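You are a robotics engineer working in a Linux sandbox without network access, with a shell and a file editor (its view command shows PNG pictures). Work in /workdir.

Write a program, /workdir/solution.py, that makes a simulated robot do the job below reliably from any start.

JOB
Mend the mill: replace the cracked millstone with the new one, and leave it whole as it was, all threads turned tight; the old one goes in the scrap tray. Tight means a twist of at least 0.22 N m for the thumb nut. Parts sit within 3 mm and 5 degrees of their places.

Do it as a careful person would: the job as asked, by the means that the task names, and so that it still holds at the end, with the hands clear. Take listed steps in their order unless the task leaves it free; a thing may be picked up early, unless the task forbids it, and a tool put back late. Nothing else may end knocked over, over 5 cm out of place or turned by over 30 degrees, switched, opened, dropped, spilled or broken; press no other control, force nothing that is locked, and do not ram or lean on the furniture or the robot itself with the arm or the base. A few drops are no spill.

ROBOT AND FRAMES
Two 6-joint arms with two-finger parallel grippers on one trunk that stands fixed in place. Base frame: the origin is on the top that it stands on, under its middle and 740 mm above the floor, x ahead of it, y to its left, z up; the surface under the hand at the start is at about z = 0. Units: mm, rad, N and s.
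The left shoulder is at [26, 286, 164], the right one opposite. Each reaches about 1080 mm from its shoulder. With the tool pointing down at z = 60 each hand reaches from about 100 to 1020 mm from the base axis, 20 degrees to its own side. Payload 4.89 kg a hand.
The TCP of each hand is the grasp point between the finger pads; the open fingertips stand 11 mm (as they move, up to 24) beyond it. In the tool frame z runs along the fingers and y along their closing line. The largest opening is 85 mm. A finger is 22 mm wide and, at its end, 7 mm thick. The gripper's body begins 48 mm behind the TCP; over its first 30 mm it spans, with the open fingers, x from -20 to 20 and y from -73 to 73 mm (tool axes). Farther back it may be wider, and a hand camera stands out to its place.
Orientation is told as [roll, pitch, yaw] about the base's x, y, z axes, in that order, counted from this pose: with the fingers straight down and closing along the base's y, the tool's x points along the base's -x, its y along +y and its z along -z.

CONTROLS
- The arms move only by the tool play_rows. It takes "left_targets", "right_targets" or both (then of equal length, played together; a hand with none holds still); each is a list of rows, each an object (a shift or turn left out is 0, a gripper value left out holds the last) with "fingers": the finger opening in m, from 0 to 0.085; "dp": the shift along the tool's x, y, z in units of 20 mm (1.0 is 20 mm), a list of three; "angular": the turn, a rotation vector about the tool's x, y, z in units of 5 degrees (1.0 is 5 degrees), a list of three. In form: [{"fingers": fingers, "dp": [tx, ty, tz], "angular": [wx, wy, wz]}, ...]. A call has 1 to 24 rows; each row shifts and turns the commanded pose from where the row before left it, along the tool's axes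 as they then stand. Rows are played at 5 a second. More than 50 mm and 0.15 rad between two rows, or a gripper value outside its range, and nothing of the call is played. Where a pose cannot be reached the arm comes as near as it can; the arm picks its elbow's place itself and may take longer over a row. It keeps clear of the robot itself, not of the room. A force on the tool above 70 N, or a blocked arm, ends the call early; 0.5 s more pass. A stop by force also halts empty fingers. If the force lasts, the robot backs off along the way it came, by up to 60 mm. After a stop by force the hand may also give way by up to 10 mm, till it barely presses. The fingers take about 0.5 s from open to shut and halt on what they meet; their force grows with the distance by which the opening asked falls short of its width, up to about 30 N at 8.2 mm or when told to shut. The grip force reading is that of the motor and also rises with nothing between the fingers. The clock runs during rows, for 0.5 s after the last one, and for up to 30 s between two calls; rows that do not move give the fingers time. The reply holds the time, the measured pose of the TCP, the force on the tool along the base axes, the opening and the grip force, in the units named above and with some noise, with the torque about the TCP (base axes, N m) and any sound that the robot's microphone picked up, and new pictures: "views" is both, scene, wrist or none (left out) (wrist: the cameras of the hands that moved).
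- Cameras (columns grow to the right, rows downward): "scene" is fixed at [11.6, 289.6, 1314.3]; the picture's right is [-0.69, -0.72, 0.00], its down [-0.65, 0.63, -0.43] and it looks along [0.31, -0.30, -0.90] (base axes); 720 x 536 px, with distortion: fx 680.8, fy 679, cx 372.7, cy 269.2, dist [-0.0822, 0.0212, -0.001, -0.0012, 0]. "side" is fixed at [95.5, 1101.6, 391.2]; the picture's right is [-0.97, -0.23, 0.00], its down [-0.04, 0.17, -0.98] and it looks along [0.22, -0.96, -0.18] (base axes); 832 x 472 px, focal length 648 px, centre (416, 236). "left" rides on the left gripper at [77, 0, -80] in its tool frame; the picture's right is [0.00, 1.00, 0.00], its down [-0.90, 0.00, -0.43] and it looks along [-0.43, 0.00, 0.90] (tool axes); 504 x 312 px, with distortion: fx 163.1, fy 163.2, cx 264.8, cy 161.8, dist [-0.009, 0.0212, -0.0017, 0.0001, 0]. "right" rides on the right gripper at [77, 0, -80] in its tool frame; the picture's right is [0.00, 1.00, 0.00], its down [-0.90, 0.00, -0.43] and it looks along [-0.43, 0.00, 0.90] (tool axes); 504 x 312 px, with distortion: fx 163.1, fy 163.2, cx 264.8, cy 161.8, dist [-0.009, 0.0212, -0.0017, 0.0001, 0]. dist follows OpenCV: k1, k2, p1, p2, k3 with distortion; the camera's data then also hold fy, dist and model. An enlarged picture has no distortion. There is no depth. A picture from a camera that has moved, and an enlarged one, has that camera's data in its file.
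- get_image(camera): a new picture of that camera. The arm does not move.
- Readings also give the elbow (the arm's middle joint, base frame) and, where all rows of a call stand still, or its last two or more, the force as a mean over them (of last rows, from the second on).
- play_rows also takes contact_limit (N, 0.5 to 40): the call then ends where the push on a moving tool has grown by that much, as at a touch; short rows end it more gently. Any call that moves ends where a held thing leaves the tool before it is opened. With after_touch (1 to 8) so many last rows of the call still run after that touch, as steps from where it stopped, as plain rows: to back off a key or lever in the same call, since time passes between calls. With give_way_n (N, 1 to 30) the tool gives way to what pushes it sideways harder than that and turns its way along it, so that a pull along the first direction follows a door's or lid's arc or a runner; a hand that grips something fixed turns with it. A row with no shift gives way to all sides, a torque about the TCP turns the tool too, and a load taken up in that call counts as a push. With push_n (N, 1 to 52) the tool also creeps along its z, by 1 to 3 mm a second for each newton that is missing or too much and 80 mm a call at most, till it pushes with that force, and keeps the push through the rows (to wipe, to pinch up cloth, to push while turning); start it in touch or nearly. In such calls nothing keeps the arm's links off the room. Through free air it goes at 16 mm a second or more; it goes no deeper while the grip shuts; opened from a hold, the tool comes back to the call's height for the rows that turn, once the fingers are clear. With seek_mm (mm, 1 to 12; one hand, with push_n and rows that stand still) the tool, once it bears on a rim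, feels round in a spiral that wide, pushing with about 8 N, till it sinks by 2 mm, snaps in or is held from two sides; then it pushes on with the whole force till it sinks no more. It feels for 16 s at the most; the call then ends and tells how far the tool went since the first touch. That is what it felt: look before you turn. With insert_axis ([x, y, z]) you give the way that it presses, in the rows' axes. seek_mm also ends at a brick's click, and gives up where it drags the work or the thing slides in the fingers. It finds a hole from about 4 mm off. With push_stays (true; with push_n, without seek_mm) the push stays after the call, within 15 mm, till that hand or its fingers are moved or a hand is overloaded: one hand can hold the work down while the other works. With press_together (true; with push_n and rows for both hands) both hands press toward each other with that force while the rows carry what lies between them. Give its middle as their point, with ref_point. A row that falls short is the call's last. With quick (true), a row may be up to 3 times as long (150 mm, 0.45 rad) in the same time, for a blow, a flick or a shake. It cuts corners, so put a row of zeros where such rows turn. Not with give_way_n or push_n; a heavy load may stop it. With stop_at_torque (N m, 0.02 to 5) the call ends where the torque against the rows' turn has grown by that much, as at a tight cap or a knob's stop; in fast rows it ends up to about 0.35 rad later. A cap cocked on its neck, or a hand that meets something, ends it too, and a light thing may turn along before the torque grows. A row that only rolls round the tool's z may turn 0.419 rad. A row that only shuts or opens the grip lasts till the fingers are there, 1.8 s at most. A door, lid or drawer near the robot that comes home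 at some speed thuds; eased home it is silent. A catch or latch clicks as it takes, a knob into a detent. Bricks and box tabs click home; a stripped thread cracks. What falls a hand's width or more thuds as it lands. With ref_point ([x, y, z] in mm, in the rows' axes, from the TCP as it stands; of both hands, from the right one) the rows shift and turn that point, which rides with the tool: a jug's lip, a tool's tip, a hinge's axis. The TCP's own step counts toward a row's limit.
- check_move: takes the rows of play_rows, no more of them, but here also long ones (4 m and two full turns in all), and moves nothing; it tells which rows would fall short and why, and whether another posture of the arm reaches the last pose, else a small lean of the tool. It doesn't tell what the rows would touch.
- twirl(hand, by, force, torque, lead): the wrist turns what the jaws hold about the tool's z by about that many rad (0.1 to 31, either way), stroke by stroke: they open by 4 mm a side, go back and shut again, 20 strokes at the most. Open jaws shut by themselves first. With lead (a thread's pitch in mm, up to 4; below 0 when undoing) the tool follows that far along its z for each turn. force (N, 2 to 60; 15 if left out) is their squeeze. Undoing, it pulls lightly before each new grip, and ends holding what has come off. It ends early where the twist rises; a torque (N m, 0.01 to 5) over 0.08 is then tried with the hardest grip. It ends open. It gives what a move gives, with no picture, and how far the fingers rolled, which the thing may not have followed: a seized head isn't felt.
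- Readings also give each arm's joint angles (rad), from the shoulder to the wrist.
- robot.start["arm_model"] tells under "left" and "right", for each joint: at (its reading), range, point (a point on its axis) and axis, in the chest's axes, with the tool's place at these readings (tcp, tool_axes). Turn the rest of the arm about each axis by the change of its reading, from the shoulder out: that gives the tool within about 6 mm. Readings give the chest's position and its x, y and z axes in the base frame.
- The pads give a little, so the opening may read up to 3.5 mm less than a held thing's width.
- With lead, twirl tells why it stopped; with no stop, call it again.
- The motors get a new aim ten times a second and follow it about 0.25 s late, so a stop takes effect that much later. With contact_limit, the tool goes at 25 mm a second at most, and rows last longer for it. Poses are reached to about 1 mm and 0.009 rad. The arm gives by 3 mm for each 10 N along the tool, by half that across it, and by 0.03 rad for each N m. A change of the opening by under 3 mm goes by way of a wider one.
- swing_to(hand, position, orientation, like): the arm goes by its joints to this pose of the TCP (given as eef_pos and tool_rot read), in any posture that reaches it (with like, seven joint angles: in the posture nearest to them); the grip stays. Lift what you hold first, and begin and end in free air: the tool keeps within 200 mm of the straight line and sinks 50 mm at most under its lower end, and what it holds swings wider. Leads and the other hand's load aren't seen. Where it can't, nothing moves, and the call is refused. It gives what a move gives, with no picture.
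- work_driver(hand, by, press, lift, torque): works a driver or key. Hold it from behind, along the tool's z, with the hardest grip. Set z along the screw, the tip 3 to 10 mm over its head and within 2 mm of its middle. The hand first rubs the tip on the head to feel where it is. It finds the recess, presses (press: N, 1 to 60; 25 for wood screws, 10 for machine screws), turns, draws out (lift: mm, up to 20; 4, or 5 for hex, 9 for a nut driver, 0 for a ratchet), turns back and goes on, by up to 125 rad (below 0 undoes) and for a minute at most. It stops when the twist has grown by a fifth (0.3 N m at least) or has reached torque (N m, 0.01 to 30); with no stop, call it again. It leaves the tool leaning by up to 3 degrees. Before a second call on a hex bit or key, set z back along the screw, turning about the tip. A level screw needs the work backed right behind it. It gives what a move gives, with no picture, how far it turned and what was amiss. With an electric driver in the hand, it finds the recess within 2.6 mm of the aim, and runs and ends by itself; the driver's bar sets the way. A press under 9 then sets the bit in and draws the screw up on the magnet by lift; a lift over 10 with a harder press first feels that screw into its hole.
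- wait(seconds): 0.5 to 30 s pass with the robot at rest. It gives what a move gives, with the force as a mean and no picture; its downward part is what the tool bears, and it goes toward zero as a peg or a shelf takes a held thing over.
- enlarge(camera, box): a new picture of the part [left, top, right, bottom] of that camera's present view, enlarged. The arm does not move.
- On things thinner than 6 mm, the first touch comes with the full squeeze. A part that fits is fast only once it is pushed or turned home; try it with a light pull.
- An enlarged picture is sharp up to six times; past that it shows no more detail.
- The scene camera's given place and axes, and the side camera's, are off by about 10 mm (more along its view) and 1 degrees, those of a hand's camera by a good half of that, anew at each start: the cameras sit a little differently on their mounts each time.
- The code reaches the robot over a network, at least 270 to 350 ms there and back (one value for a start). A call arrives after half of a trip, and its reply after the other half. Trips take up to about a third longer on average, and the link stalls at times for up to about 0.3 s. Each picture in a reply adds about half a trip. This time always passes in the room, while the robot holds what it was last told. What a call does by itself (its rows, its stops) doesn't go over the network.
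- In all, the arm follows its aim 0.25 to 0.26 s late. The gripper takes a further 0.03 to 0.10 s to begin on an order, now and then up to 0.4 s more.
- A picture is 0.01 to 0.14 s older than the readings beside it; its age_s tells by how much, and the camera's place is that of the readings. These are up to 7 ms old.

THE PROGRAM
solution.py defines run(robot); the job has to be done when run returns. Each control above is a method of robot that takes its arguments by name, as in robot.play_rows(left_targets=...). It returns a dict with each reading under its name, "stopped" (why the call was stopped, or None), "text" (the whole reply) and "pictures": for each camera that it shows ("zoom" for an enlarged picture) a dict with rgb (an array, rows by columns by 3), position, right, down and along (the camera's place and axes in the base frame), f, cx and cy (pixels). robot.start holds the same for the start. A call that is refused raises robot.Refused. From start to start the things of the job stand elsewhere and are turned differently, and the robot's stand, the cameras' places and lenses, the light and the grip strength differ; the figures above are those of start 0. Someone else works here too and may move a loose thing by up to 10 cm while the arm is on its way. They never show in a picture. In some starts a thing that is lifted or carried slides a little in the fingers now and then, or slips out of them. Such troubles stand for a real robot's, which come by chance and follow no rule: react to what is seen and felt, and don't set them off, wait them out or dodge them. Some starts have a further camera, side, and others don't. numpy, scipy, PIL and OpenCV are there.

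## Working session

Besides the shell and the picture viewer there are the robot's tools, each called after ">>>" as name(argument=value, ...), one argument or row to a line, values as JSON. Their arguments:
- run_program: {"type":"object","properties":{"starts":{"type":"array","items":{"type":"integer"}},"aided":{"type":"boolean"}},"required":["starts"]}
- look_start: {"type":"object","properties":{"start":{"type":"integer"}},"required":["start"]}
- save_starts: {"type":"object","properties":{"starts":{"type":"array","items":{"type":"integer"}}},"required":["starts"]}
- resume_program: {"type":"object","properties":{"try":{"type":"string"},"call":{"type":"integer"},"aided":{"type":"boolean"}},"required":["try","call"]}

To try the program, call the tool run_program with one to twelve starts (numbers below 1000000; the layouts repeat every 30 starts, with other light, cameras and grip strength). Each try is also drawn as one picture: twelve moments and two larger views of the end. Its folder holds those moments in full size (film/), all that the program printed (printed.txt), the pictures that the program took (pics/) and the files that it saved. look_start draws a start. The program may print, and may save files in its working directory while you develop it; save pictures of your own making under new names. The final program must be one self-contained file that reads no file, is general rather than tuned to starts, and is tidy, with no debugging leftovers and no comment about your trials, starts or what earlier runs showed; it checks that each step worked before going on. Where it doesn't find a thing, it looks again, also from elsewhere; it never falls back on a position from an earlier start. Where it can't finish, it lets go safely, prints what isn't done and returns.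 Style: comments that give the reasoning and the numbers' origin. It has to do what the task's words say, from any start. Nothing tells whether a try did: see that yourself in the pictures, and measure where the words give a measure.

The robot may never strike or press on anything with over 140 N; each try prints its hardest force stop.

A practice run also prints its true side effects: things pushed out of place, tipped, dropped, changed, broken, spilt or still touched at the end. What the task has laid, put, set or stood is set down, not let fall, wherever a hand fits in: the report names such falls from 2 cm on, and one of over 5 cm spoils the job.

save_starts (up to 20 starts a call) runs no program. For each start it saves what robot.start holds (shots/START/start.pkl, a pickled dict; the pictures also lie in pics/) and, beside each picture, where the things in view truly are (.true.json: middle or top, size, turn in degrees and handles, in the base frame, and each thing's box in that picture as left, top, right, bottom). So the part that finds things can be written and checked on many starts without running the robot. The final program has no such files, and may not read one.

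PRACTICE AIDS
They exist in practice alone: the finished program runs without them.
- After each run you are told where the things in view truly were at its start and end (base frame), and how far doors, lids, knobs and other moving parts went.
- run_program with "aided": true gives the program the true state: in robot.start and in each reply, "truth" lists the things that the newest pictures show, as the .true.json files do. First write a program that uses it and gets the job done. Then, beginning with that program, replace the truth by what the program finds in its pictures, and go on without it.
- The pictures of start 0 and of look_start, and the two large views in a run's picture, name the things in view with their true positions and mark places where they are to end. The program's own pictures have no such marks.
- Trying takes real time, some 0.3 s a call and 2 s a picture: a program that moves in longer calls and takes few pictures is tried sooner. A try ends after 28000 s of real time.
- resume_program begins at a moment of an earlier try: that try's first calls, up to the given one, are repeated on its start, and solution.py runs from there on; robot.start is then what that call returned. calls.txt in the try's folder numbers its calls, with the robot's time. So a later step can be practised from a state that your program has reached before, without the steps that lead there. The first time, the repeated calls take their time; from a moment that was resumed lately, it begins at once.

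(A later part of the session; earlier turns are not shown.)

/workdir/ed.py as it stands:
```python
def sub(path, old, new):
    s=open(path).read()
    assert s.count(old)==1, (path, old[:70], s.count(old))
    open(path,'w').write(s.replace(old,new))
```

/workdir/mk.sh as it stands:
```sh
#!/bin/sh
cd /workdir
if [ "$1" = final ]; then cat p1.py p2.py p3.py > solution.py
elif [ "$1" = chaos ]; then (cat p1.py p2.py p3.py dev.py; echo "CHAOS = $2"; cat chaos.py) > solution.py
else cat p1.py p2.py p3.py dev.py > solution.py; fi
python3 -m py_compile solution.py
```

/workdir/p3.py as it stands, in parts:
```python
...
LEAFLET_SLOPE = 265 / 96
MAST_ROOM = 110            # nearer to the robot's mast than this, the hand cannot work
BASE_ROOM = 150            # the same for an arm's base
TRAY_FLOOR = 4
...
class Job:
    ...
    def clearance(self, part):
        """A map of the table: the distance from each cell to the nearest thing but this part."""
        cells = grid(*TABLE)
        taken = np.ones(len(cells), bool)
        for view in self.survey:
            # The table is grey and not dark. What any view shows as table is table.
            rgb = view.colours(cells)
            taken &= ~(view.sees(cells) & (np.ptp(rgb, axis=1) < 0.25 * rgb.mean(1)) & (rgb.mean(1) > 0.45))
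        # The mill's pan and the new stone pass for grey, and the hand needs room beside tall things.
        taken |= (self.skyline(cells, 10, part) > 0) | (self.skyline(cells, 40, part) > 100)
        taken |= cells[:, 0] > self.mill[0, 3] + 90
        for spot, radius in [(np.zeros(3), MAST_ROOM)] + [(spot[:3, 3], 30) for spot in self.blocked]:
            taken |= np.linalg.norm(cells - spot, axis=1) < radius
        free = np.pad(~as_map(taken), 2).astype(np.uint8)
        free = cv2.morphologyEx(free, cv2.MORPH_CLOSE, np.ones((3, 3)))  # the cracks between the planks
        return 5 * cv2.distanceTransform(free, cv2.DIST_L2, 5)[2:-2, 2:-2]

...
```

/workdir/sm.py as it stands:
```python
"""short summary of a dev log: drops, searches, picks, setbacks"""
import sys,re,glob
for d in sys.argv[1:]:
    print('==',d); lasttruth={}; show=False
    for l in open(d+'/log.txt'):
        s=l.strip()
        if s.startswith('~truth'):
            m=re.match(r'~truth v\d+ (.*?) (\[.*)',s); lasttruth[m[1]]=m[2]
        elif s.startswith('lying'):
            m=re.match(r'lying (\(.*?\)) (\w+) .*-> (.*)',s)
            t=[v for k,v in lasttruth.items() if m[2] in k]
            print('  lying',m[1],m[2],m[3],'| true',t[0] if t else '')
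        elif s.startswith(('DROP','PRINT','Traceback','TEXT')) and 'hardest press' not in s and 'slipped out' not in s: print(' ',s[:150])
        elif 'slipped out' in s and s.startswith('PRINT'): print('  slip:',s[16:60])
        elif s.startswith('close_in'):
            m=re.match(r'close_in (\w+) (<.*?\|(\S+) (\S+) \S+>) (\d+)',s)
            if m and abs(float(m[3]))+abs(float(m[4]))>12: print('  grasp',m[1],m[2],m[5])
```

>>> run_program(
  starts=[63,64,65,67,70,74,75,76],
  aided=true,
)

```text
start 63: the program ran to its end; ended at 521 s after 313 calls; force stops 0; side effects: none; picture: runs/038_start63/film.png
truly, at the start (base frame, mm): new millstone middle [118.0, 240.0, 25.0], turned 94.0 degrees; mill crank middle [321.0, 4.0, 113.0], turned -90.0 degrees; thumb nut middle [320.0, 40.0, 104.0], turned -90.0 degrees; cracked millstone middle [320.0, 40.0, 71.0], turned -90.0 degrees; scrap tray top [310.0, -210.0, 4.0], turned -76.0 degrees; press spindle middle [380.0, 365.0, 56.0], turned -90.0 degrees; leaflet middle [577.0, -32.0, 133.0], turned -97.0 degrees; spindle holder middle [380.0, 365.0, 18.0], turned -90.0 degrees; scrap tray middle [310.0, -210.0, 13.0], turned -76.0 degrees; pressing block middle [380.0, 470.0, 18.0], turned -90.0 degrees; wing nut middle [286.0, 385.0, 12.0], turned -50.0 degrees
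truly, at the end (base frame, mm): new millstone middle [321.0, 41.0, 71.0], turned 90.0 degrees; mill crank middle [320.0, 4.0, 113.0], turned -91.0 degrees; thumb nut middle [320.0, 40.0, 104.0], turned 130.0 degrees; cracked millstone middle [311.0, -210.0, 29.0], turned -76.0 degrees; scrap tray top [310.0, -210.0, 4.0], turned -76.0 degrees; leaflet middle [577.0, -32.0, 133.0], turned -97.0 degrees; scrap tray middle [310.0, -210.0, 13.0], turned -76.0 degrees; press spindle middle [380.0, 365.0, 56.0], turned -90.0 degrees; spindle holder middle [380.0, 365.0, 18.0], turned -90.0 degrees
Could not fit the new millstone: the fingers shut to 0 mm, which is not the new millstone.
The thumb nut is tight at 0.40 N m.
The mill is mended.

start 64: the program ran to its end; ended at 443 s after 279 calls; force stops 0; side effects: none; picture: runs/038_start64/film.png
truly, at the start (base frame, mm): new millstone middle [215.0, 246.0, 25.0], turned -175.0 degrees; mill crank middle [321.0, 4.0, 113.0], turned -90.0 degrees; thumb nut middle [320.0, 40.0, 104.0], turned -90.0 degrees; cracked millstone middle [320.0, 40.0, 71.0], turned -90.0 degrees; scrap tray top [324.0, -225.0, 4.0], turned -66.0 degrees; press spindle middle [380.0, 365.0, 56.0], turned -90.0 degrees; leaflet middle [575.0, -37.0, 133.0], turned -88.0 degrees; spindle holder middle [380.0, 365.0, 18.0], turned -90.0 degrees; scrap tray middle [324.0, -225.0, 13.0], turned -66.0 degrees; pressing block middle [380.0, 470.0, 18.0], turned -90.0 degrees; wing nut middle [286.0, 385.0, 12.0], turned -50.0 degrees
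truly, at the end (base frame, mm): new millstone middle [320.0, 41.0, 71.0], turned 180.0 degrees; mill crank middle [320.0, 4.0, 113.0], turned -91.0 degrees; thumb nut middle [321.0, 40.0, 104.0], turned 131.0 degrees; cracked millstone middle [324.0, -225.0, 29.0], turned -66.0 degrees; scrap tray top [324.0, -225.0, 4.0], turned -66.0 degrees; leaflet middle [575.0, -37.0, 133.0], turned -88.0 degrees; scrap tray middle [324.0, -225.0, 13.0], turned -66.0 degrees; press spindle middle [380.0, 365.0, 56.0], turned -90.0 degrees; spindle holder middle [380.0, 365.0, 18.0], turned -90.0 degrees
The thumb nut is tight at 0.40 N m.
The mill is mended.

start 65: the program ran to its end; ended at 550 s after 341 calls; force stops 0; side effects: none; picture: runs/038_start65/film.png
truly, at the start (base frame, mm): new millstone middle [238.0, 88.0, 25.0], turned -31.0 degrees; mill crank middle [321.0, -96.0, 113.0], turned -90.0 degrees; thumb nut middle [321.0, -60.0, 104.0], turned -90.0 degrees; cracked millstone middle [321.0, -60.0, 71.0], turned -90.0 degrees; scrap tray top [259.0, -290.0, 4.0], turned -82.0 degrees; leaflet middle [546.0, -122.0, 133.0], turned -89.0 degrees; press spindle middle [380.0, 265.0, 56.0], turned -90.0 degrees; spindle holder middle [380.0, 265.0, 18.0], turned -90.0 degrees
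truly, at the end (base frame, mm): new millstone middle [320.0, -59.0, 71.0], turned 0.0 degrees; mill crank middle [319.0, -96.0, 113.0], turned -92.0 degrees; thumb nut middle [321.0, -60.0, 104.0], turned 144.0 degrees; cracked millstone middle [260.0, -292.0, 29.0], turned -81.0 degrees; scrap tray top [259.0, -290.0, 4.0], turned -82.0 degrees; leaflet middle [546.0, -122.0, 133.0], turned -89.0 degrees; scrap tray middle [259.0, -290.0, 13.0], turned -82.0 degrees; press spindle middle [380.0, 265.0, 56.0], turned -90.0 degrees; spindle holder middle [380.0, 265.0, 18.0], turned -90.0 degrees
Could not fit the new millstone: the new millstone slipped out of the fingers.
Could not fit the new millstone: the new millstone slipped out of the fingers.
The thumb nut is tight at 0.40 N m.
The mill is mended.

start 67: the program ran to its end; ended at 606 s after 365 calls; force stops 0; side effects: none; picture: runs/038_start67/film.png
truly, at the start (base frame, mm): new millstone middle [132.0, 42.0, 25.0], turned -120.0 degrees; mill crank middle [371.0, -46.0, 113.0], turned -90.0 degrees; thumb nut middle [370.0, -10.0, 104.0], turned -90.0 degrees; cracked millstone middle [370.0, -10.0, 71.0], turned -90.0 degrees; scrap tray top [296.0, -242.0, 4.0], turned -111.0 degrees; leaflet middle [606.0, 75.0, 133.0], turned -95.0 degrees; press spindle middle [430.0, 315.0, 56.0], turned -90.0 degrees; spindle holder middle [430.0, 315.0, 18.0], turned -90.0 degrees; wing nut middle [336.0, 335.0, 12.0], turned -50.0 degrees; pressing block middle [430.0, 420.0, 18.0], turned -90.0 degrees
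truly, at the end (base frame, mm): new millstone middle [370.0, -10.0, 71.0], turned -90.0 degrees; mill crank middle [370.0, -46.0, 113.0], turned -91.0 degrees; thumb nut middle [370.0, -10.0, 104.0], turned 138.0 degrees; cracked millstone middle [297.0, -243.0, 29.0], turned -111.0 degrees; scrap tray top [296.0, -242.0, 4.0], turned -111.0 degrees; leaflet middle [606.0, 75.0, 133.0], turned -95.0 degrees; scrap tray middle [296.0, -242.0, 13.0], turned -111.0 degrees; press spindle middle [430.0, 315.0, 56.0], turned -90.0 degrees; spindle holder middle [430.0, 315.0, 18.0], turned -90.0 degrees
Could not fit the new millstone: the new millstone slipped out of the fingers.
Could not fit the crank: the crank slipped out of the fingers.
The thumb nut is tight at 0.41 N m.
The mill is mended.

start 70: the program ran to its end; ended at 542 s after 335 calls; force stops 0; side effects: none; picture: runs/038_start70/film.png
truly, at the start (base frame, mm): new millstone middle [373.0, 198.0, 25.0], turned 105.0 degrees; mill crank middle [371.0, -46.0, 113.0], turned -90.0 degrees; thumb nut middle [370.0, -10.0, 104.0], turned -90.0 degrees; cracked millstone middle [370.0, -10.0, 71.0], turned -90.0 degrees; scrap tray top [285.0, -242.0, 4.0], turned -121.0 degrees; press spindle middle [430.0, 315.0, 56.0], turned -90.0 degrees; spindle holder middle [430.0, 315.0, 18.0], turned -90.0 degrees; leaflet middle [617.0, -60.0, 133.0], turned -83.0 degrees; pressing block middle [430.0, 420.0, 18.0], turned -90.0 degrees; wing nut middle [336.0, 335.0, 12.0], turned -50.0 degrees
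truly, at the end (base frame, mm): new millstone middle [371.0, -10.0, 71.0], turned 90.0 degrees; mill crank middle [370.0, -46.0, 113.0], turned -91.0 degrees; thumb nut middle [370.0, -10.0, 104.0], turned -66.0 degrees; cracked millstone middle [288.0, -243.0, 29.0], turned -121.0 degrees; scrap tray top [285.0, -242.0, 4.0], turned -121.0 degrees; leaflet middle [617.0, -60.0, 133.0], turned -83.0 degrees; scrap tray middle [285.0, -242.0, 13.0], turned -121.0 degrees; press spindle middle [430.0, 315.0, 56.0], turned -90.0 degrees; spindle holder middle [430.0, 315.0, 18.0], turned -90.0 degrees
Could not take off the thumb nut: the thumb nut slipped out of the fingers.
Could not take off the thumb nut: the fingers met something over the thumb nut.
The thumb nut is tight at 0.50 N m.
The mill is mended.

start 74: the program ran to its end; ended at 424 s after 265 calls; force stops 0; side effects: none; picture: runs/038_start74/film.png
truly, at the start (base frame, mm): new millstone middle [388.0, 225.0, 25.0], turned 112.0 degrees; mill crank middle [321.0, 4.0, 113.0], turned -90.0 degrees; thumb nut middle [320.0, 40.0, 104.0], turned -90.0 degrees; cracked millstone middle [320.0, 40.0, 71.0], turned -90.0 degrees; scrap tray top [295.0, -186.0, 4.0], turned -94.0 degrees; press spindle middle [380.0, 365.0, 56.0], turned -90.0 degrees; leaflet middle [586.0, 47.0, 133.0], turned -93.0 degrees; spindle holder middle [380.0, 365.0, 18.0], turned -90.0 degrees; scrap tray middle [295.0, -186.0, 13.0], turned -94.0 degrees; pressing block middle [380.0, 470.0, 18.0], turned -90.0 degrees; wing nut middle [286.0, 385.0, 12.0], turned -50.0 degrees
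truly, at the end (base frame, mm): new millstone middle [321.0, 40.0, 71.0], turned 90.0 degrees; mill crank middle [320.0, 4.0, 113.0], turned -91.0 degrees; thumb nut middle [320.0, 40.0, 104.0], turned 131.0 degrees; cracked millstone middle [296.0, -185.0, 29.0], turned -94.0 degrees; scrap tray top [295.0, -186.0, 4.0], turned -94.0 degrees; leaflet middle [586.0, 47.0, 133.0], turned -93.0 degrees; scrap tray middle [295.0, -186.0, 13.0], turned -94.0 degrees; press spindle middle [380.0, 365.0, 56.0], turned -90.0 degrees; spindle holder middle [380.0, 365.0, 18.0], turned -90.0 degrees
The thumb nut is tight at 0.40 N m.
The mill is mended.

start 75: the program ran to its end; ended at 447 s after 280 calls; force stops 0; side effects: none; picture: runs/038_start75/film.png
truly, at the start (base frame, mm): new millstone middle [365.0, 211.0, 25.0], turned -90.0 degrees; mill crank middle [371.0, -46.0, 113.0], turned -90.0 degrees; thumb nut middle [370.0, -10.0, 104.0], turned -90.0 degrees; cracked millstone middle [370.0, -10.0, 71.0], turned -90.0 degrees; scrap tray top [336.0, -229.0, 4.0], turned -105.0 degrees; press spindle middle [430.0, 315.0, 56.0], turned -90.0 degrees; leaflet middle [627.0, 43.0, 133.0], turned -97.0 degrees; scrap tray middle [336.0, -229.0, 13.0], turned -105.0 degrees; spindle holder middle [430.0, 315.0, 18.0], turned -90.0 degrees; wing nut middle [336.0, 335.0, 12.0], turned -50.0 degrees; pressing block middle [430.0, 420.0, 18.0], turned -90.0 degrees
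truly, at the end (base frame, mm): new millstone middle [371.0, -9.0, 71.0], turned -91.0 degrees; mill crank middle [370.0, -46.0, 113.0], turned -92.0 degrees; thumb nut middle [370.0, -10.0, 104.0], turned 139.0 degrees; cracked millstone middle [336.0, -229.0, 29.0], turned -105.0 degrees; scrap tray top [336.0, -229.0, 4.0], turned -105.0 degrees; leaflet middle [627.0, 43.0, 133.0], turned -97.0 degrees; scrap tray middle [336.0, -229.0, 13.0], turned -105.0 degrees; press spindle middle [430.0, 315.0, 56.0], turned -90.0 degrees; spindle holder middle [430.0, 315.0, 18.0], turned -90.0 degrees
The thumb nut is tight at 0.47 N m.
The mill is mended.

start 76: the program ran to its end; ended at 468 s after 286 calls; force stops 0; side effects: none; picture: runs/038_start76/film.png
truly, at the start (base frame, mm): new millstone middle [311.0, 227.0, 25.0], turned -2.0 degrees; mill crank middle [371.0, -46.0, 113.0], turned -90.0 degrees; thumb nut middle [370.0, -10.0, 104.0], turned -90.0 degrees; cracked millstone middle [370.0, -10.0, 71.0], turned -90.0 degrees; scrap tray top [296.0, -230.0, 4.0], turned -114.0 degrees; press spindle middle [430.0, 315.0, 56.0], turned -90.0 degrees; leaflet middle [601.0, -45.0, 133.0], turned -86.0 degrees; spindle holder middle [430.0, 315.0, 18.0], turned -90.0 degrees; wing nut middle [336.0, 335.0, 12.0], turned -50.0 degrees; pressing block middle [430.0, 420.0, 18.0], turned -90.0 degrees; scrap tray middle [296.0, -230.0, 13.0], turned -114.0 degrees
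truly, at the end (base frame, mm): new millstone middle [371.0, -10.0, 71.0], turned 0.0 degrees; mill crank middle [371.0, -46.0, 113.0], turned -91.0 degrees; thumb nut middle [370.0, -10.0, 104.0], turned 140.0 degrees; cracked millstone middle [297.0, -230.0, 29.0], turned -114.0 degrees; scrap tray top [296.0, -230.0, 4.0], turned -114.0 degrees; leaflet middle [601.0, -45.0, 133.0], turned -86.0 degrees; scrap tray middle [296.0, -230.0, 13.0], turned -114.0 degrees; press spindle middle [430.0, 315.0, 56.0], turned -90.0 degrees; spindle holder middle [430.0, 315.0, 18.0], turned -90.0 degrees
The thumb nut is tight at 0.51 N m.
The mill is mended.
```

```bash
cd /workdir && python3 sm.py runs/038_start{63,65,67,70} | cut -c1-170; grep -h "pinpoint v[0-9]* tray" runs/038_*/log.txt | grep " 24 " | sed 's/.*->//' | awk '{print $(NF-1),$NF}' | tr '\n' ' '; echo; grep "thumb nut \[\|nut_height\|roll " runs/038_start70/log.txt | cut -c1-110 | tail -42 | awk 'NR<12 || NR>30'
```

```text
== runs/038_start63
  PRINT Could not fit the new millstone: the fingers shut to 0 mm, which is not the new millstone.
  lying (v19 v20 v21) new (<30.2 218.1 -0.6|y97 t0> 0.93 0.75) | true [30.0, 218.0, 25.0] 97.0 0 [0.0, 50.0]
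  PRINT The thumb nut is tight at 0.40 N m.
  PRINT The mill is mended.
== runs/038_start65
  slip: fit the new millstone: the new millstone sli
  lying (v19 v20 v21) new (<256.2 43.6 20.0|y-19 t23> 0.89 0.66) | true [251.0, 52.0, 43.0] -22.0 23 [-8.0, 94.0]
  grasp new <242.8 64.6 78.4|-14.2 -18.5 -18.8> 22
  slip: fit the new millstone: the new millstone sli
  lying (v24 v25 v26) new (<254.1 48.1 19.3|y-118 t22> 0.83 0.65) | true [249.0, 56.0, 42.0] -20.0 22 [-8.0, 93.0]
  grasp new <240.6 67.9 78.1|-11.5 -19.1 -23.8> 22
  PRINT The thumb nut is tight at 0.40 N m.
  PRINT The mill is mended.
== runs/038_start67
  slip: fit the new millstone: the new millstone sli
  lying (v19 v20 v21) new (<161.2 36.4 -0.2|y-117 t0> 0.91 0.77) | true [161.0, 37.0, 25.0] -116.0 0 [0.0, 50.0]
  slip: fit the crank: the crank slipped out of the 
  lying (v28 v29 v30) crank (<258.6 110.6 20.0|y-104 t69> 0.69 1.11) | true [275.0, 67.0, 27.0] -105.0 69 [-8.0, 62.0]
  lying (v33 v34 v35) crank (<194.1 -11.9 -0.2|y-81 t1> 0.86 1.18) | true [199.0, -48.0, 29.0] -82.0 0 [0.0, 58.0]
  PRINT The thumb nut is tight at 0.41 N m.
  PRINT The mill is mended.
== runs/038_start70
  slip: take off the thumb nut: the thumb nut slippe
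  lying (v11 v12 v13) nut (<332.1 -11.1 72.8|y-112 t1> 0.94 0.82) | true [332.0, -11.0, 80.0] -45.0 0 [72.0, 88.0]
  PRINT Could not take off the thumb nut: the fingers met something over the thumb nut.
  lying (v16 v17 v18) nut (<332.2 -11.1 73.0|y50 t1> 0.92 0.84) | true [332.0, -11.0, 80.0] -45.0 0 [72.0, 88.0]
  lying (v32 v33 v34) nut (<217.4 75.0 2.1|y89 t2> 0.85 0.81) | true [217.0, 75.0, 8.0] -50.0 0 [0.0, 16.0]
  PRINT The thumb nut is tight at 0.50 N m.
  PRINT The mill is mended.
1.00 0.59) 1.00 0.73) 1.00 0.95) 1.00 0.69) 1.00 0.75) 1.00 0.65) 1.00 0.75) 1.00 0.66) 1.00 0.72) 1.00 0.71) 1.00 0.71) 1.00 0.79) 1.00 0.79) 1.00 0.88) 1.00 0.77) 1.00 0.67) 1.00 0.72) 1.00 0.79) 1.00 0.69) 1.00 0.78) 
     ~truth v0 thumb nut [370.0, -10.0, 104.0] -90.0 0 [96.0, 112.0]
   nut_height 96.00  -> 95.80 
     ~truth v9 thumb nut [332.0, -11.0, 80.0] -45.0 0 [72.0, 88.0]
     ~truth v19 thumb nut [217.0, 75.0, 8.0] -50.0 0 [0.0, 16.0]
     ~truth v36 thumb nut [373.0, -10.0, 125.0] -48.0 0 [117.0, 134.0]
   ~truth v37 thumb nut [371.0, -10.0, 112.0] -46.0 0 [104.0, 120.0]
   nut_height 104  -> 103.01 
   nut_height 103.01  -> 103.56 
   ~truth v39 thumb nut [371.0, -10.0, 110.0] -7.0 0 [102.0, 118.0]
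   nut_height 102.45  -> 102.22 
   ~truth v40 thumb nut [371.0, -10.0, 109.0] 33.0 0 [101.0, 117.0]
```

```bash
cd /workdir && python3 - <<'E'
from ed import sub
sub('p3.py','MAST_ROOM = 110            #','MAST_ROOM = 80             #')
sub('p3.py','BASE_ROOM = 150 ','BASE_ROOM = 120 ')
sub('p3.py','[(np.zeros(3), MAST_ROOM)]','[(np.zeros(3), MAST_ROOM + 30)]')
E
cp p1.py p2.py p3.py bak/; cat chaos.py | head -40; ./mk.sh chaos 'dict(n=3, p=0.7, d=(40,220), seed=5, parts=lambda: (OLD_STONE, NEW_STONE))'
```

```text
# ======== dev only: deliberate drops to exercise the recovery
CH = dict(left=CHAOS["n"], rng=None)
_go = Job.go_to
def go_to(self, goal, *beyond):
    h = self.hand
    if CH["rng"] is None: CH["rng"] = np.random.default_rng(int(abs(self.robot.start["right_eef_pos"][0] * 10)) + int(self.robot.start["pictures"]["right"]["rgb"].sum()) + CHAOS["seed"])
    if h.held and CH["left"] and not self.askew and h.held in CHAOS["parts"]():
        way = self.way_to(goal)
        ks = [k for k, t in enumerate(way[:-1]) if CHAOS["d"][0] < apart(t @ self.grip, self.mill) < CHAOS["d"][1] and (t @ self.grip)[2, 3] > 60]
        if ks and CH["rng"].random() < CHAOS["p"] and h.reaches(*way[3::4], goal, *beyond):
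            k = int(CH["rng"].choice(ks)); CH["left"] -= 1
            part = h.held
            if k > 20: h.follow(way[:k - 20]); way = way[k - 20:]; k = 20
            way = way[:k + 3]
            rows = h.rows(way); rows[k]["fingers"] = 0.07
            log("DROP", fmt(part), fmt(way[k] @ self.grip), "d=%.0f" % apart(way[k] @ self.grip, self.mill))
            h.reply = self.robot.play_rows(right_targets=rows); h.aim = way[-1] if not h.reply["stopped"] else h.pose; h.held = None
            raise Slip(part)
    return _go(self, goal, *beyond)
Job.go_to = go_to
```

>>> run_program(
  starts=[0,3,9,17,20,26,27,28],
  aided=true,
)

```text
start 0: the program ran to its end; ended at 594 s after 372 calls; force stops 0; side effects: none; picture: runs/039_start0/film.png
truly, at the start (base frame, mm): new millstone middle [324.0, 174.0, 25.0], turned -154.0 degrees; mill crank middle [371.0, -46.0, 113.0], turned -90.0 degrees; thumb nut middle [371.0, -10.0, 104.0], turned -90.0 degrees; cracked millstone middle [371.0, -10.0, 71.0], turned -90.0 degrees; scrap tray top [350.0, -218.0, 4.0], turned -95.0 degrees; leaflet middle [623.0, 52.0, 133.0], turned -95.0 degrees; press spindle middle [430.0, 315.0, 56.0], turned -90.0 degrees; spindle holder middle [430.0, 315.0, 18.0], turned -90.0 degrees; wing nut middle [335.0, 335.0, 12.0], turned -50.0 degrees; pressing block middle [430.0, 420.0, 18.0], turned -90.0 degrees; scrap tray middle [350.0, -218.0, 13.0], turned -95.0 degrees
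truly, at the end (base frame, mm): new millstone middle [370.0, -10.0, 71.0], turned -180.0 degrees; mill crank middle [370.0, -46.0, 113.0], turned -90.0 degrees; thumb nut middle [371.0, -10.0, 104.0], turned 142.0 degrees; cracked millstone middle [351.0, -238.0, 29.0], turned -96.0 degrees; scrap tray top [351.0, -238.0, 4.0], turned -96.0 degrees; leaflet middle [623.0, 52.0, 133.0], turned -95.0 degrees; scrap tray middle [351.0, -238.0, 13.0], turned -96.0 degrees; press spindle middle [430.0, 315.0, 56.0], turned -90.0 degrees; spindle holder middle [430.0, 315.0, 18.0], turned -90.0 degrees
Could not put the cracked millstone in the scrap tray: the cracked millstone slipped out of the fingers.
Could not fit the new millstone: the new millstone slipped out of the fingers.
Could not fit the new millstone: the new millstone slipped out of the fingers.
The thumb nut is tight at 0.40 N m.
The mill is mended.

start 3: the program ran to its end; ended at 675 s after 421 calls; force stops 0; side effects: none; picture: runs/039_start3/film.png
truly, at the start (base frame, mm): new millstone middle [118.0, 240.0, 25.0], turned 94.0 degrees; mill crank middle [321.0, 4.0, 113.0], turned -90.0 degrees; thumb nut middle [320.0, 40.0, 104.0], turned -90.0 degrees; cracked millstone middle [320.0, 40.0, 71.0], turned -90.0 degrees; scrap tray top [310.0, -210.0, 4.0], turned -76.0 degrees; leaflet middle [577.0, -32.0, 133.0], turned -97.0 degrees; press spindle middle [380.0, 365.0, 56.0], turned -90.0 degrees; leaflet middle [594.0, 660.0, 133.0], turned -90.0 degrees; spindle holder middle [380.0, 365.0, 18.0], turned -90.0 degrees; pressing block middle [380.0, 470.0, 18.0], turned -90.0 degrees; scrap tray middle [310.0, -210.0, 13.0], turned -76.0 degrees
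truly, at the end (base frame, mm): new millstone middle [321.0, 41.0, 71.0], turned 90.0 degrees; mill crank middle [321.0, 5.0, 113.0], turned -91.0 degrees; thumb nut middle [320.0, 40.0, 104.0], turned 114.0 degrees; cracked millstone middle [311.0, -210.0, 29.0], turned -76.0 degrees; scrap tray top [310.0, -210.0, 4.0], turned -76.0 degrees; leaflet middle [577.0, -32.0, 133.0], turned -97.0 degrees; scrap tray middle [310.0, -210.0, 13.0], turned -76.0 degrees; press spindle middle [380.0, 365.0, 56.0], turned -90.0 degrees; spindle holder middle [380.0, 365.0, 18.0], turned -90.0 degrees
Could not fit the new millstone: the new millstone slipped out of the fingers.
Could not fit the new millstone: the new millstone slipped out of the fingers.
Could not screw the thumb nut tight: the thumb nut slipped out of the fingers.
Could not screw the thumb nut tight: the fingers shut to 0 mm, which is not the thumb nut.
The thumb nut is tight at 0.41 N m.
The mill is mended.

start 9: the program ran to its end; ended at 925 s after 543 calls; force stops 0; side effects: fm cracked was dropped, not set down; picture: runs/039_start9/film.png
truly, at the start (base frame, mm): new millstone middle [317.0, 220.0, 25.0], turned 141.0 degrees; mill crank middle [371.0, 4.0, 113.0], turned -90.0 degrees; thumb nut middle [370.0, 40.0, 104.0], turned -90.0 degrees; cracked millstone middle [370.0, 40.0, 71.0], turned -90.0 degrees; scrap tray top [342.0, -199.0, 4.0], turned -56.0 degrees; press spindle middle [430.0, 365.0, 56.0], turned -90.0 degrees; leaflet middle [622.0, 83.0, 133.0], turned -96.0 degrees; spindle holder middle [430.0, 365.0, 18.0], turned -90.0 degrees; scrap tray middle [342.0, -199.0, 13.0], turned -56.0 degrees; pressing block middle [430.0, 470.0, 18.0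], turned -90.0 degrees; wing nut middle [336.0, 385.0, 12.0], turned -50.0 degrees; wing nut middle [336.0, 470.0, 12.0], turned -90.0 degrees
truly, at the end (base frame, mm): new millstone middle [317.0, 220.0, 25.0], turned 141.0 degrees; mill crank middle [215.0, -83.0, 29.0], turned -89.0 degrees; thumb nut middle [215.0, 39.0, 8.0], turned 153.0 degrees; cracked millstone middle [354.0, -222.0, 27.0], turned 41.0 degrees; scrap tray top [353.0, -352.0, 4.0], turned -75.0 degrees; scrap tray middle [353.0, -352.0, 13.0], turned -75.0 degrees
Could not put the cracked millstone in the scrap tray: the cracked millstone slipped out of the fingers.
Could not put the cracked millstone in the scrap tray: the cracked millstone is not in the tray.
Could not put the cracked millstone in the scrap tray: the cracked millstone is not in the tray.
Could not put the cracked millstone in the scrap tray: the cracked millstone is not in the tray.
Could not put the cracked millstone in the scrap tray: the cracked millstone is not in the tray.
Could not put the cracked millstone in the scrap tray: the cracked millstone is not in the tray.
Could not put the cracked millstone in the scrap tray: the cracked millstone is not in the tray.
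Could not put the cracked millstone in the scrap tray: the cracked millstone is not in the tray.
Could not put the cracked millstone in the scrap tray: the cracked millstone is not in the tray.
Could not put the cracked millstone in the scrap tray: the cracked millstone is not in the tray.
Stopped: ten tries failed. Not done: put the cracked millstone in the scrap tray, fit the new millstone, fit the crank, screw the thumb nut tight, check the mill.

start 17: the program ran to its end; ended at 621 s after 376 calls; force stops 0; side effects: none; picture: runs/039_start17/film.png
truly, at the start (base frame, mm): new millstone middle [112.0, -130.0, 25.0], turned 58.0 degrees; mill crank middle [371.0, -246.0, 113.0], turned -90.0 degrees; thumb nut middle [371.0, -210.0, 104.0], turned -90.0 degrees; cracked millstone middle [371.0, -210.0, 71.0], turned -90.0 degrees; scrap tray top [327.0, -413.0, 4.0], turned -100.0 degrees; press spindle middle [430.0, 115.0, 56.0], turned -90.0 degrees; leaflet middle [625.0, -176.0, 133.0], turned -96.0 degrees; spindle holder middle [430.0, 115.0, 18.0], turned -90.0 degrees; wing nut middle [335.0, 135.0, 12.0], turned -50.0 degrees; scrap tray middle [327.0, -413.0, 13.0], turned -100.0 degrees; pressing block middle [430.0, 220.0, 18.0], turned -90.0 degrees; wing nut middle [335.0, 220.0, 12.0], turned -90.0 degrees
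truly, at the end (base frame, mm): new millstone middle [371.0, -210.0, 71.0], turned 89.0 degrees; mill crank middle [370.0, -246.0, 113.0], turned -92.0 degrees; thumb nut middle [371.0, -210.0, 104.0], turned 152.0 degrees; cracked millstone middle [326.0, -412.0, 29.0], turned -99.0 degrees; scrap tray top [327.0, -413.0, 4.0], turned -100.0 degrees; leaflet middle [625.0, -176.0, 133.0], turned -96.0 degrees; scrap tray middle [327.0, -413.0, 13.0], turned -100.0 degrees; press spindle middle [430.0, 115.0, 56.0], turned -90.0 degrees; spindle holder middle [430.0, 115.0, 18.0], turned -90.0 degrees
Could not put the cracked millstone in the scrap tray: the cracked millstone slipped out of the fingers.
Could not fit the crank: the crank slipped out of the fingers.
Could not screw the thumb nut tight: the fingers shut to 0 mm, which is not the thumb nut.
The thumb nut is tight at 0.45 N m.
The mill is mended.

start 20: the program ran to its end; ended at 681 s after 391 calls; force stops 0; side effects: none; picture: runs/039_start20/film.png
truly, at the start (base frame, mm): new millstone middle [254.0, 197.0, 25.0], turned 13.0 degrees; mill crank middle [321.0, 4.0, 113.0], turned -90.0 degrees; thumb nut middle [320.0, 40.0, 104.0], turned -90.0 degrees; cracked millstone middle [320.0, 40.0, 71.0], turned -90.0 degrees; scrap tray top [314.0, -169.0, 4.0], turned -78.0 degrees; leaflet middle [572.0, -30.0, 133.0], turned -85.0 degrees; press spindle middle [380.0, 365.0, 56.0], turned -90.0 degrees; spindle holder middle [380.0, 365.0, 18.0], turned -90.0 degrees; scrap tray middle [314.0, -169.0, 13.0], turned -78.0 degrees; pressing block middle [380.0, 470.0, 18.0], turned -90.0 degrees; wing nut middle [286.0, 385.0, 12.0], turned -50.0 degrees
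truly, at the end (base frame, mm): new millstone middle [306.0, 222.0, 26.0], turned 20.0 degrees; mill crank middle [170.0, -97.0, 29.0], turned -90.0 degrees; thumb nut middle [165.0, 40.0, 8.0], turned 149.0 degrees; cracked millstone middle [317.0, -179.0, 29.0], turned -75.0 degrees; scrap tray top [315.0, -179.0, 4.0], turned -76.0 degrees; press spindle middle [380.0, 365.0, 56.0], turned -90.0 degrees; spindle holder middle [380.0, 365.0, 18.0], turned -90.0 degrees; wing nut middle [286.0, 385.0, 12.0], turned -50.0 degrees; wing nut middle [286.0, 470.0, 12.0], turned -90.0 degrees; cross beam middle [196.0, 450.0, 14.0], turned -87.0 degrees; pressing block middle [380.0, 470.0, 18.0], turned -90.0 degrees; leaflet middle [572.0, -30.0, 133.0], turned -85.0 degrees
Could not put the cracked millstone in the scrap tray: the cracked millstone slipped out of the fingers.
Could not put the cracked millstone in the scrap tray: the cracked millstone slipped out of the fingers.
Could not fit the new millstone: the new millstone slipped out of the fingers.
Could not fit the new millstone: the new millstone lies where the fingers cannot take it.
Could not fit the new millstone: the new millstone lies where the fingers cannot take it.
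Could not fit the new millstone: the new millstone lies where the fingers cannot take it.
Could not fit the new millstone: the new millstone lies where the fingers cannot take it.
Could not fit the new millstone: the new millstone lies where the fingers cannot take it.
Could not fit the new millstone: the new millstone lies where the fingers cannot take it.
Could not fit the new millstone: the new millstone lies where the fingers cannot take it.
Could not fit the new millstone: the new millstone lies where the fingers cannot take it.
Could not fit the new millstone: the new millstone lies where the fingers cannot take it.
Stopped: ten tries failed. Not done: fit the new millstone, fit the crank, screw the thumb nut tight, check the mill.

start 26: the program ran to its end; ended at 625 s after 343 calls; force stops 0; side effects: none; picture: runs/039_start26/film.png
truly, at the start (base frame, mm): new millstone middle [282.0, 200.0, 25.0], turned -63.0 degrees; mill crank middle [371.0, -46.0, 113.0], turned -90.0 degrees; thumb nut middle [370.0, -10.0, 104.0], turned -90.0 degrees; cracked millstone middle [370.0, -10.0, 71.0], turned -90.0 degrees; scrap tray top [291.0, -239.0, 4.0], turned -119.0 degrees; press spindle middle [430.0, 315.0, 56.0], turned -90.0 degrees; leaflet middle [613.0, -64.0, 133.0], turned -87.0 degrees; spindle holder middle [430.0, 315.0, 18.0], turned -90.0 degrees; scrap tray middle [291.0, -239.0, 13.0], turned -119.0 degrees; wing nut middle [336.0, 335.0, 12.0], turned -50.0 degrees; pressing block middle [430.0, 420.0, 18.0], turned -90.0 degrees
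truly, at the end (base frame, mm): new millstone middle [408.0, 205.0, 26.0], turned 51.0 degrees; mill crank middle [196.0, 65.0, 29.0], turned -134.0 degrees; thumb nut middle [215.0, -11.0, 8.0], turned 157.0 degrees; cracked millstone middle [293.0, -240.0, 29.0], turned -119.0 degrees; scrap tray top [291.0, -239.0, 4.0], turned -119.0 degrees; press spindle middle [430.0, 315.0, 56.0], turned -90.0 degrees; spindle holder middle [430.0, 315.0, 18.0], turned -90.0 degrees; wing nut middle [336.0, 335.0, 12.0], turned -50.0 degrees; pressing block middle [430.0, 420.0, 18.0], turned -90.0 degrees; wing nut middle [336.0, 420.0, 12.0], turned -90.0 degrees; cross beam middle [246.0, 400.0, 14.0], turned -87.0 degrees; leaflet middle [613.0, -64.0, 133.0], turned -87.0 degrees
Could not fit the new millstone: the new millstone slipped out of the fingers.
Could not fit the new millstone: the new millstone lies where the fingers cannot take it.
Could not fit the new millstone: the new millstone lies where the fingers cannot take it.
Could not fit the new millstone: the new millstone lies where the fingers cannot take it.
Could not fit the new millstone: the new millstone lies where the fingers cannot take it.
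Could not fit the new millstone: the new millstone lies where the fingers cannot take it.
Could not fit the new millstone: the new millstone lies where the fingers cannot take it.
Could not fit the new millstone: the new millstone lies where the fingers cannot take it.
Could not fit the new millstone: the new millstone lies where the fingers cannot take it.
Could not fit the new millstone: the new millstone lies where the fingers cannot take it.
Stopped: ten tries failed. Not done: fit the new millstone, fit the crank, screw the thumb nut tight, check the mill.

start 27: the program ran to its end; ended at 520 s after 316 calls; force stops 0; side effects: none; picture: runs/039_start27/film.png
truly, at the start (base frame, mm): new millstone middle [218.0, 220.0, 25.0], turned 152.0 degrees; mill crank middle [321.0, 4.0, 113.0], turned -90.0 degrees; thumb nut middle [320.0, 40.0, 104.0], turned -90.0 degrees; cracked millstone middle [320.0, 40.0, 71.0], turned -90.0 degrees; scrap tray top [221.0, -177.0, 4.0], turned -79.0 degrees; leaflet middle [552.0, 65.0, 133.0], turned -92.0 degrees; press spindle middle [380.0, 365.0, 56.0], turned -90.0 degrees; scrap tray middle [221.0, -177.0, 13.0], turned -79.0 degrees; spindle holder middle [380.0, 365.0, 18.0], turned -90.0 degrees
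truly, at the end (base frame, mm): new millstone middle [320.0, 40.0, 71.0], turned 180.0 degrees; mill crank middle [319.0, 4.0, 113.0], turned -92.0 degrees; thumb nut middle [321.0, 40.0, 104.0], turned 119.0 degrees; cracked millstone middle [222.0, -177.0, 29.0], turned -79.0 degrees; scrap tray top [222.0, -177.0, 4.0], turned -79.0 degrees; leaflet middle [552.0, 65.0, 133.0], turned -92.0 degrees; scrap tray middle [222.0, -177.0, 13.0], turned -79.0 degrees; press spindle middle [380.0, 365.0, 56.0], turned -90.0 degrees; spindle holder middle [380.0, 365.0, 18.0], turned -90.0 degrees
Could not put the cracked millstone in the scrap tray: the cracked millstone slipped out of the fingers.
The thumb nut is tight at 0.39 N m.
The mill is mended.

start 28: the program ran to its end; ended at 581 s after 361 calls; force stops 0; side effects: none; picture: runs/039_start28/film.png
truly, at the start (base frame, mm): new millstone middle [396.0, 183.0, 25.0], turned 22.0 degrees; mill crank middle [371.0, -46.0, 113.0], turned -90.0 degrees; thumb nut middle [370.0, -10.0, 104.0], turned -90.0 degrees; cracked millstone middle [370.0, -10.0, 71.0], turned -90.0 degrees; scrap tray top [377.0, -249.0, 4.0], turned -84.0 degrees; press spindle middle [430.0, 315.0, 56.0], turned -90.0 degrees; leaflet middle [597.0, -103.0, 133.0], turned -87.0 degrees; scrap tray middle [377.0, -249.0, 13.0], turned -84.0 degrees; spindle holder middle [430.0, 315.0, 18.0], turned -90.0 degrees; wing nut middle [336.0, 335.0, 12.0], turned -50.0 degrees
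truly, at the end (base frame, mm): new millstone middle [370.0, -10.0, 71.0], turned 0.0 degrees; mill crank middle [370.0, -46.0, 113.0], turned -91.0 degrees; thumb nut middle [371.0, -10.0, 104.0], turned 138.0 degrees; cracked millstone middle [379.0, -258.0, 29.0], turned -84.0 degrees; scrap tray top [378.0, -258.0, 4.0], turned -84.0 degrees; leaflet middle [597.0, -103.0, 133.0], turned -87.0 degrees; scrap tray middle [378.0, -258.0, 13.0], turned -84.0 degrees; press spindle middle [430.0, 315.0, 56.0], turned -90.0 degrees; spindle holder middle [430.0, 315.0, 18.0], turned -90.0 degrees
Could not put the cracked millstone in the scrap tray: the cracked millstone slipped out of the fingers.
Could not put the cracked millstone in the scrap tray: the cracked millstone slipped out of the fingers.
Could not put the cracked millstone in the scrap tray: the cracked millstone slipped out of the fingers.
The thumb nut is tight at 0.49 N m.
The mill is mended.
```

```bash
cd /workdir && for s in 9 20 26; do python3 sm.py runs/039_start$s | cut -c1-170 | head -9; grep -c unreachable runs/039_start$s/log.txt; done; grep -h DROP runs/039_*/log.txt | sed 's/^ *//' | cut -c1-60
```

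```text
== runs/039_start9
  DROP cracked <360.0 -58.6 87.2|y15 t0> d=99
  slip: put the cracked millstone in the scrap tray:
  lying (v14 v15 v16) cracked (<344.2 -228.7 50.5|0.9 0.3 -173.2> 0.80 0.78) | true [344.0, -229.0, 25.0] 39.0 179 [-1.0, 52.0]
  lying (v19 v20 v21) cracked (<362.7 -213.3 48.7|-2.2 -29.1 -133.4> 0.77 1.00) | true [354.0, -222.0, 27.0] 41.0 150 [-21.0, 74.0]
  lying (v24 v25 v26) cracked (<362.7 -213.7 49.0|3.4 29.0 49.1> 0.78 0.94) | true [354.0, -222.0, 27.0] 41.0 150 [-21.0, 74.0]
  PRINT Could not put the cracked millstone in the scrap tray: the cracked millstone is not in the tray.
  lying (v34 v35 v36) cracked (<362.8 -213.5 49.3|11.3 27.0 66.2> 0.76 0.98) | true [354.0, -222.0, 27.0] 41.0 150 [-21.0, 74.0]
  lying (v39 v40 v41) cracked (<362.7 -213.5 49.0|-19.1 -22.3 -95.2> 0.77 1.01) | true [354.0, -222.0, 27.0] 41.0 150 [-21.0, 74.0]
54
== runs/039_start20
  DROP cracked <319.8 -16.4 122.0|y93 t0> d=56
  slip: put the cracked millstone in the scrap tray:
  lying (v14 v15 v16) cracked (<316.1 7.6 71.6|y102 t53> 0.75 1.07) | true [313.0, -12.0, 86.0] -80.0 54 [22.0, 149.0]
  grasp cracked <309.0 -42.9 109.5|52.8 -9.6 -0.8> 22
  DROP cracked <314.0 -130.8 88.4|y98 t0> d=171
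  slip: put the cracked millstone in the scrap tray:
  lying (v19 v20 v21) cracked (<313.8 -130.2 19.2|y-83 t15> 0.85 0.85) | true [315.0, -136.0, 41.0] -81.0 15 [3.0, 80.0]
  grasp cracked <317.4 -145.9 80.7|14.6 1.3 7.8> 22
0
== runs/039_start26
  DROP new <341.2 60.3 84.1|y10 t0> d=76
  slip: fit the new millstone: the new millstone sli
  lying (v19 v20 v21) new (<255.8 70.9 9.9|-11.7 77.0 -55.3> 0.35 0.36) | true [408.0, 205.0, 26.0] 51.0 151 [-21.0, 74.0]
  lying (v22 v23 v24) new (<415.0 214.7 48.8|-15.8 -24.6 -94.4> 0.77 0.57) | true [408.0, 205.0, 26.0] 51.0 151 [-21.0, 74.0]
  PRINT Could not fit the new millstone: the new millstone lies where the fingers cannot take it.
  lying (v27 v28 v29) new (<415.3 214.6 49.6|-24.3 15.6 -7.9> 0.79 0.61) | true [408.0, 205.0, 26.0] 51.0 151 [-21.0, 74.0]
  PRINT Could not fit the new millstone: the new millstone lies where the fingers cannot take it.
  lying (v32 v33 v34) new (<415.4 214.8 48.9|-21.8 18.8 0.1> 0.76 0.65) | true [408.0, 205.0, 26.0] 51.0 151 [-21.0, 74.0]
9
DROP cracked <357.6 -141.0 70.6|y-4 t0> d=132
DROP new <349.6 74.2 87.5|y-78 t0> d=87
DROP new <349.6 66.3 75.1|y13 t21> d=79
DROP cracked <359.3 -265.6 122.1|y89 t0> d=57
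DROP cracked <319.8 -16.4 122.0|y93 t0> d=56
DROP cracked <314.0 -130.8 88.4|y98 t0> d=171
DROP new <293.8 102.3 121.9|y95 t0> d=68
DROP new <341.2 60.3 84.1|y10 t0> d=76
DROP cracked <256.2 -105.2 67.9|y7 t0> d=159
DROP cracked <375.3 -129.8 81.0|y4 t0> d=120
DROP cracked <371.4 -131.6 61.8|y-179 t25> d=122
DROP cracked <361.0 -134.4 61.3|y-169 t24> d=125
DROP new <266.5 93.5 89.7|y-89 t0> d=76
DROP new <261.2 85.4 79.4|y-166 t17> d=75
DROP cracked <360.0 -58.6 87.2|y15 t0> d=99
```

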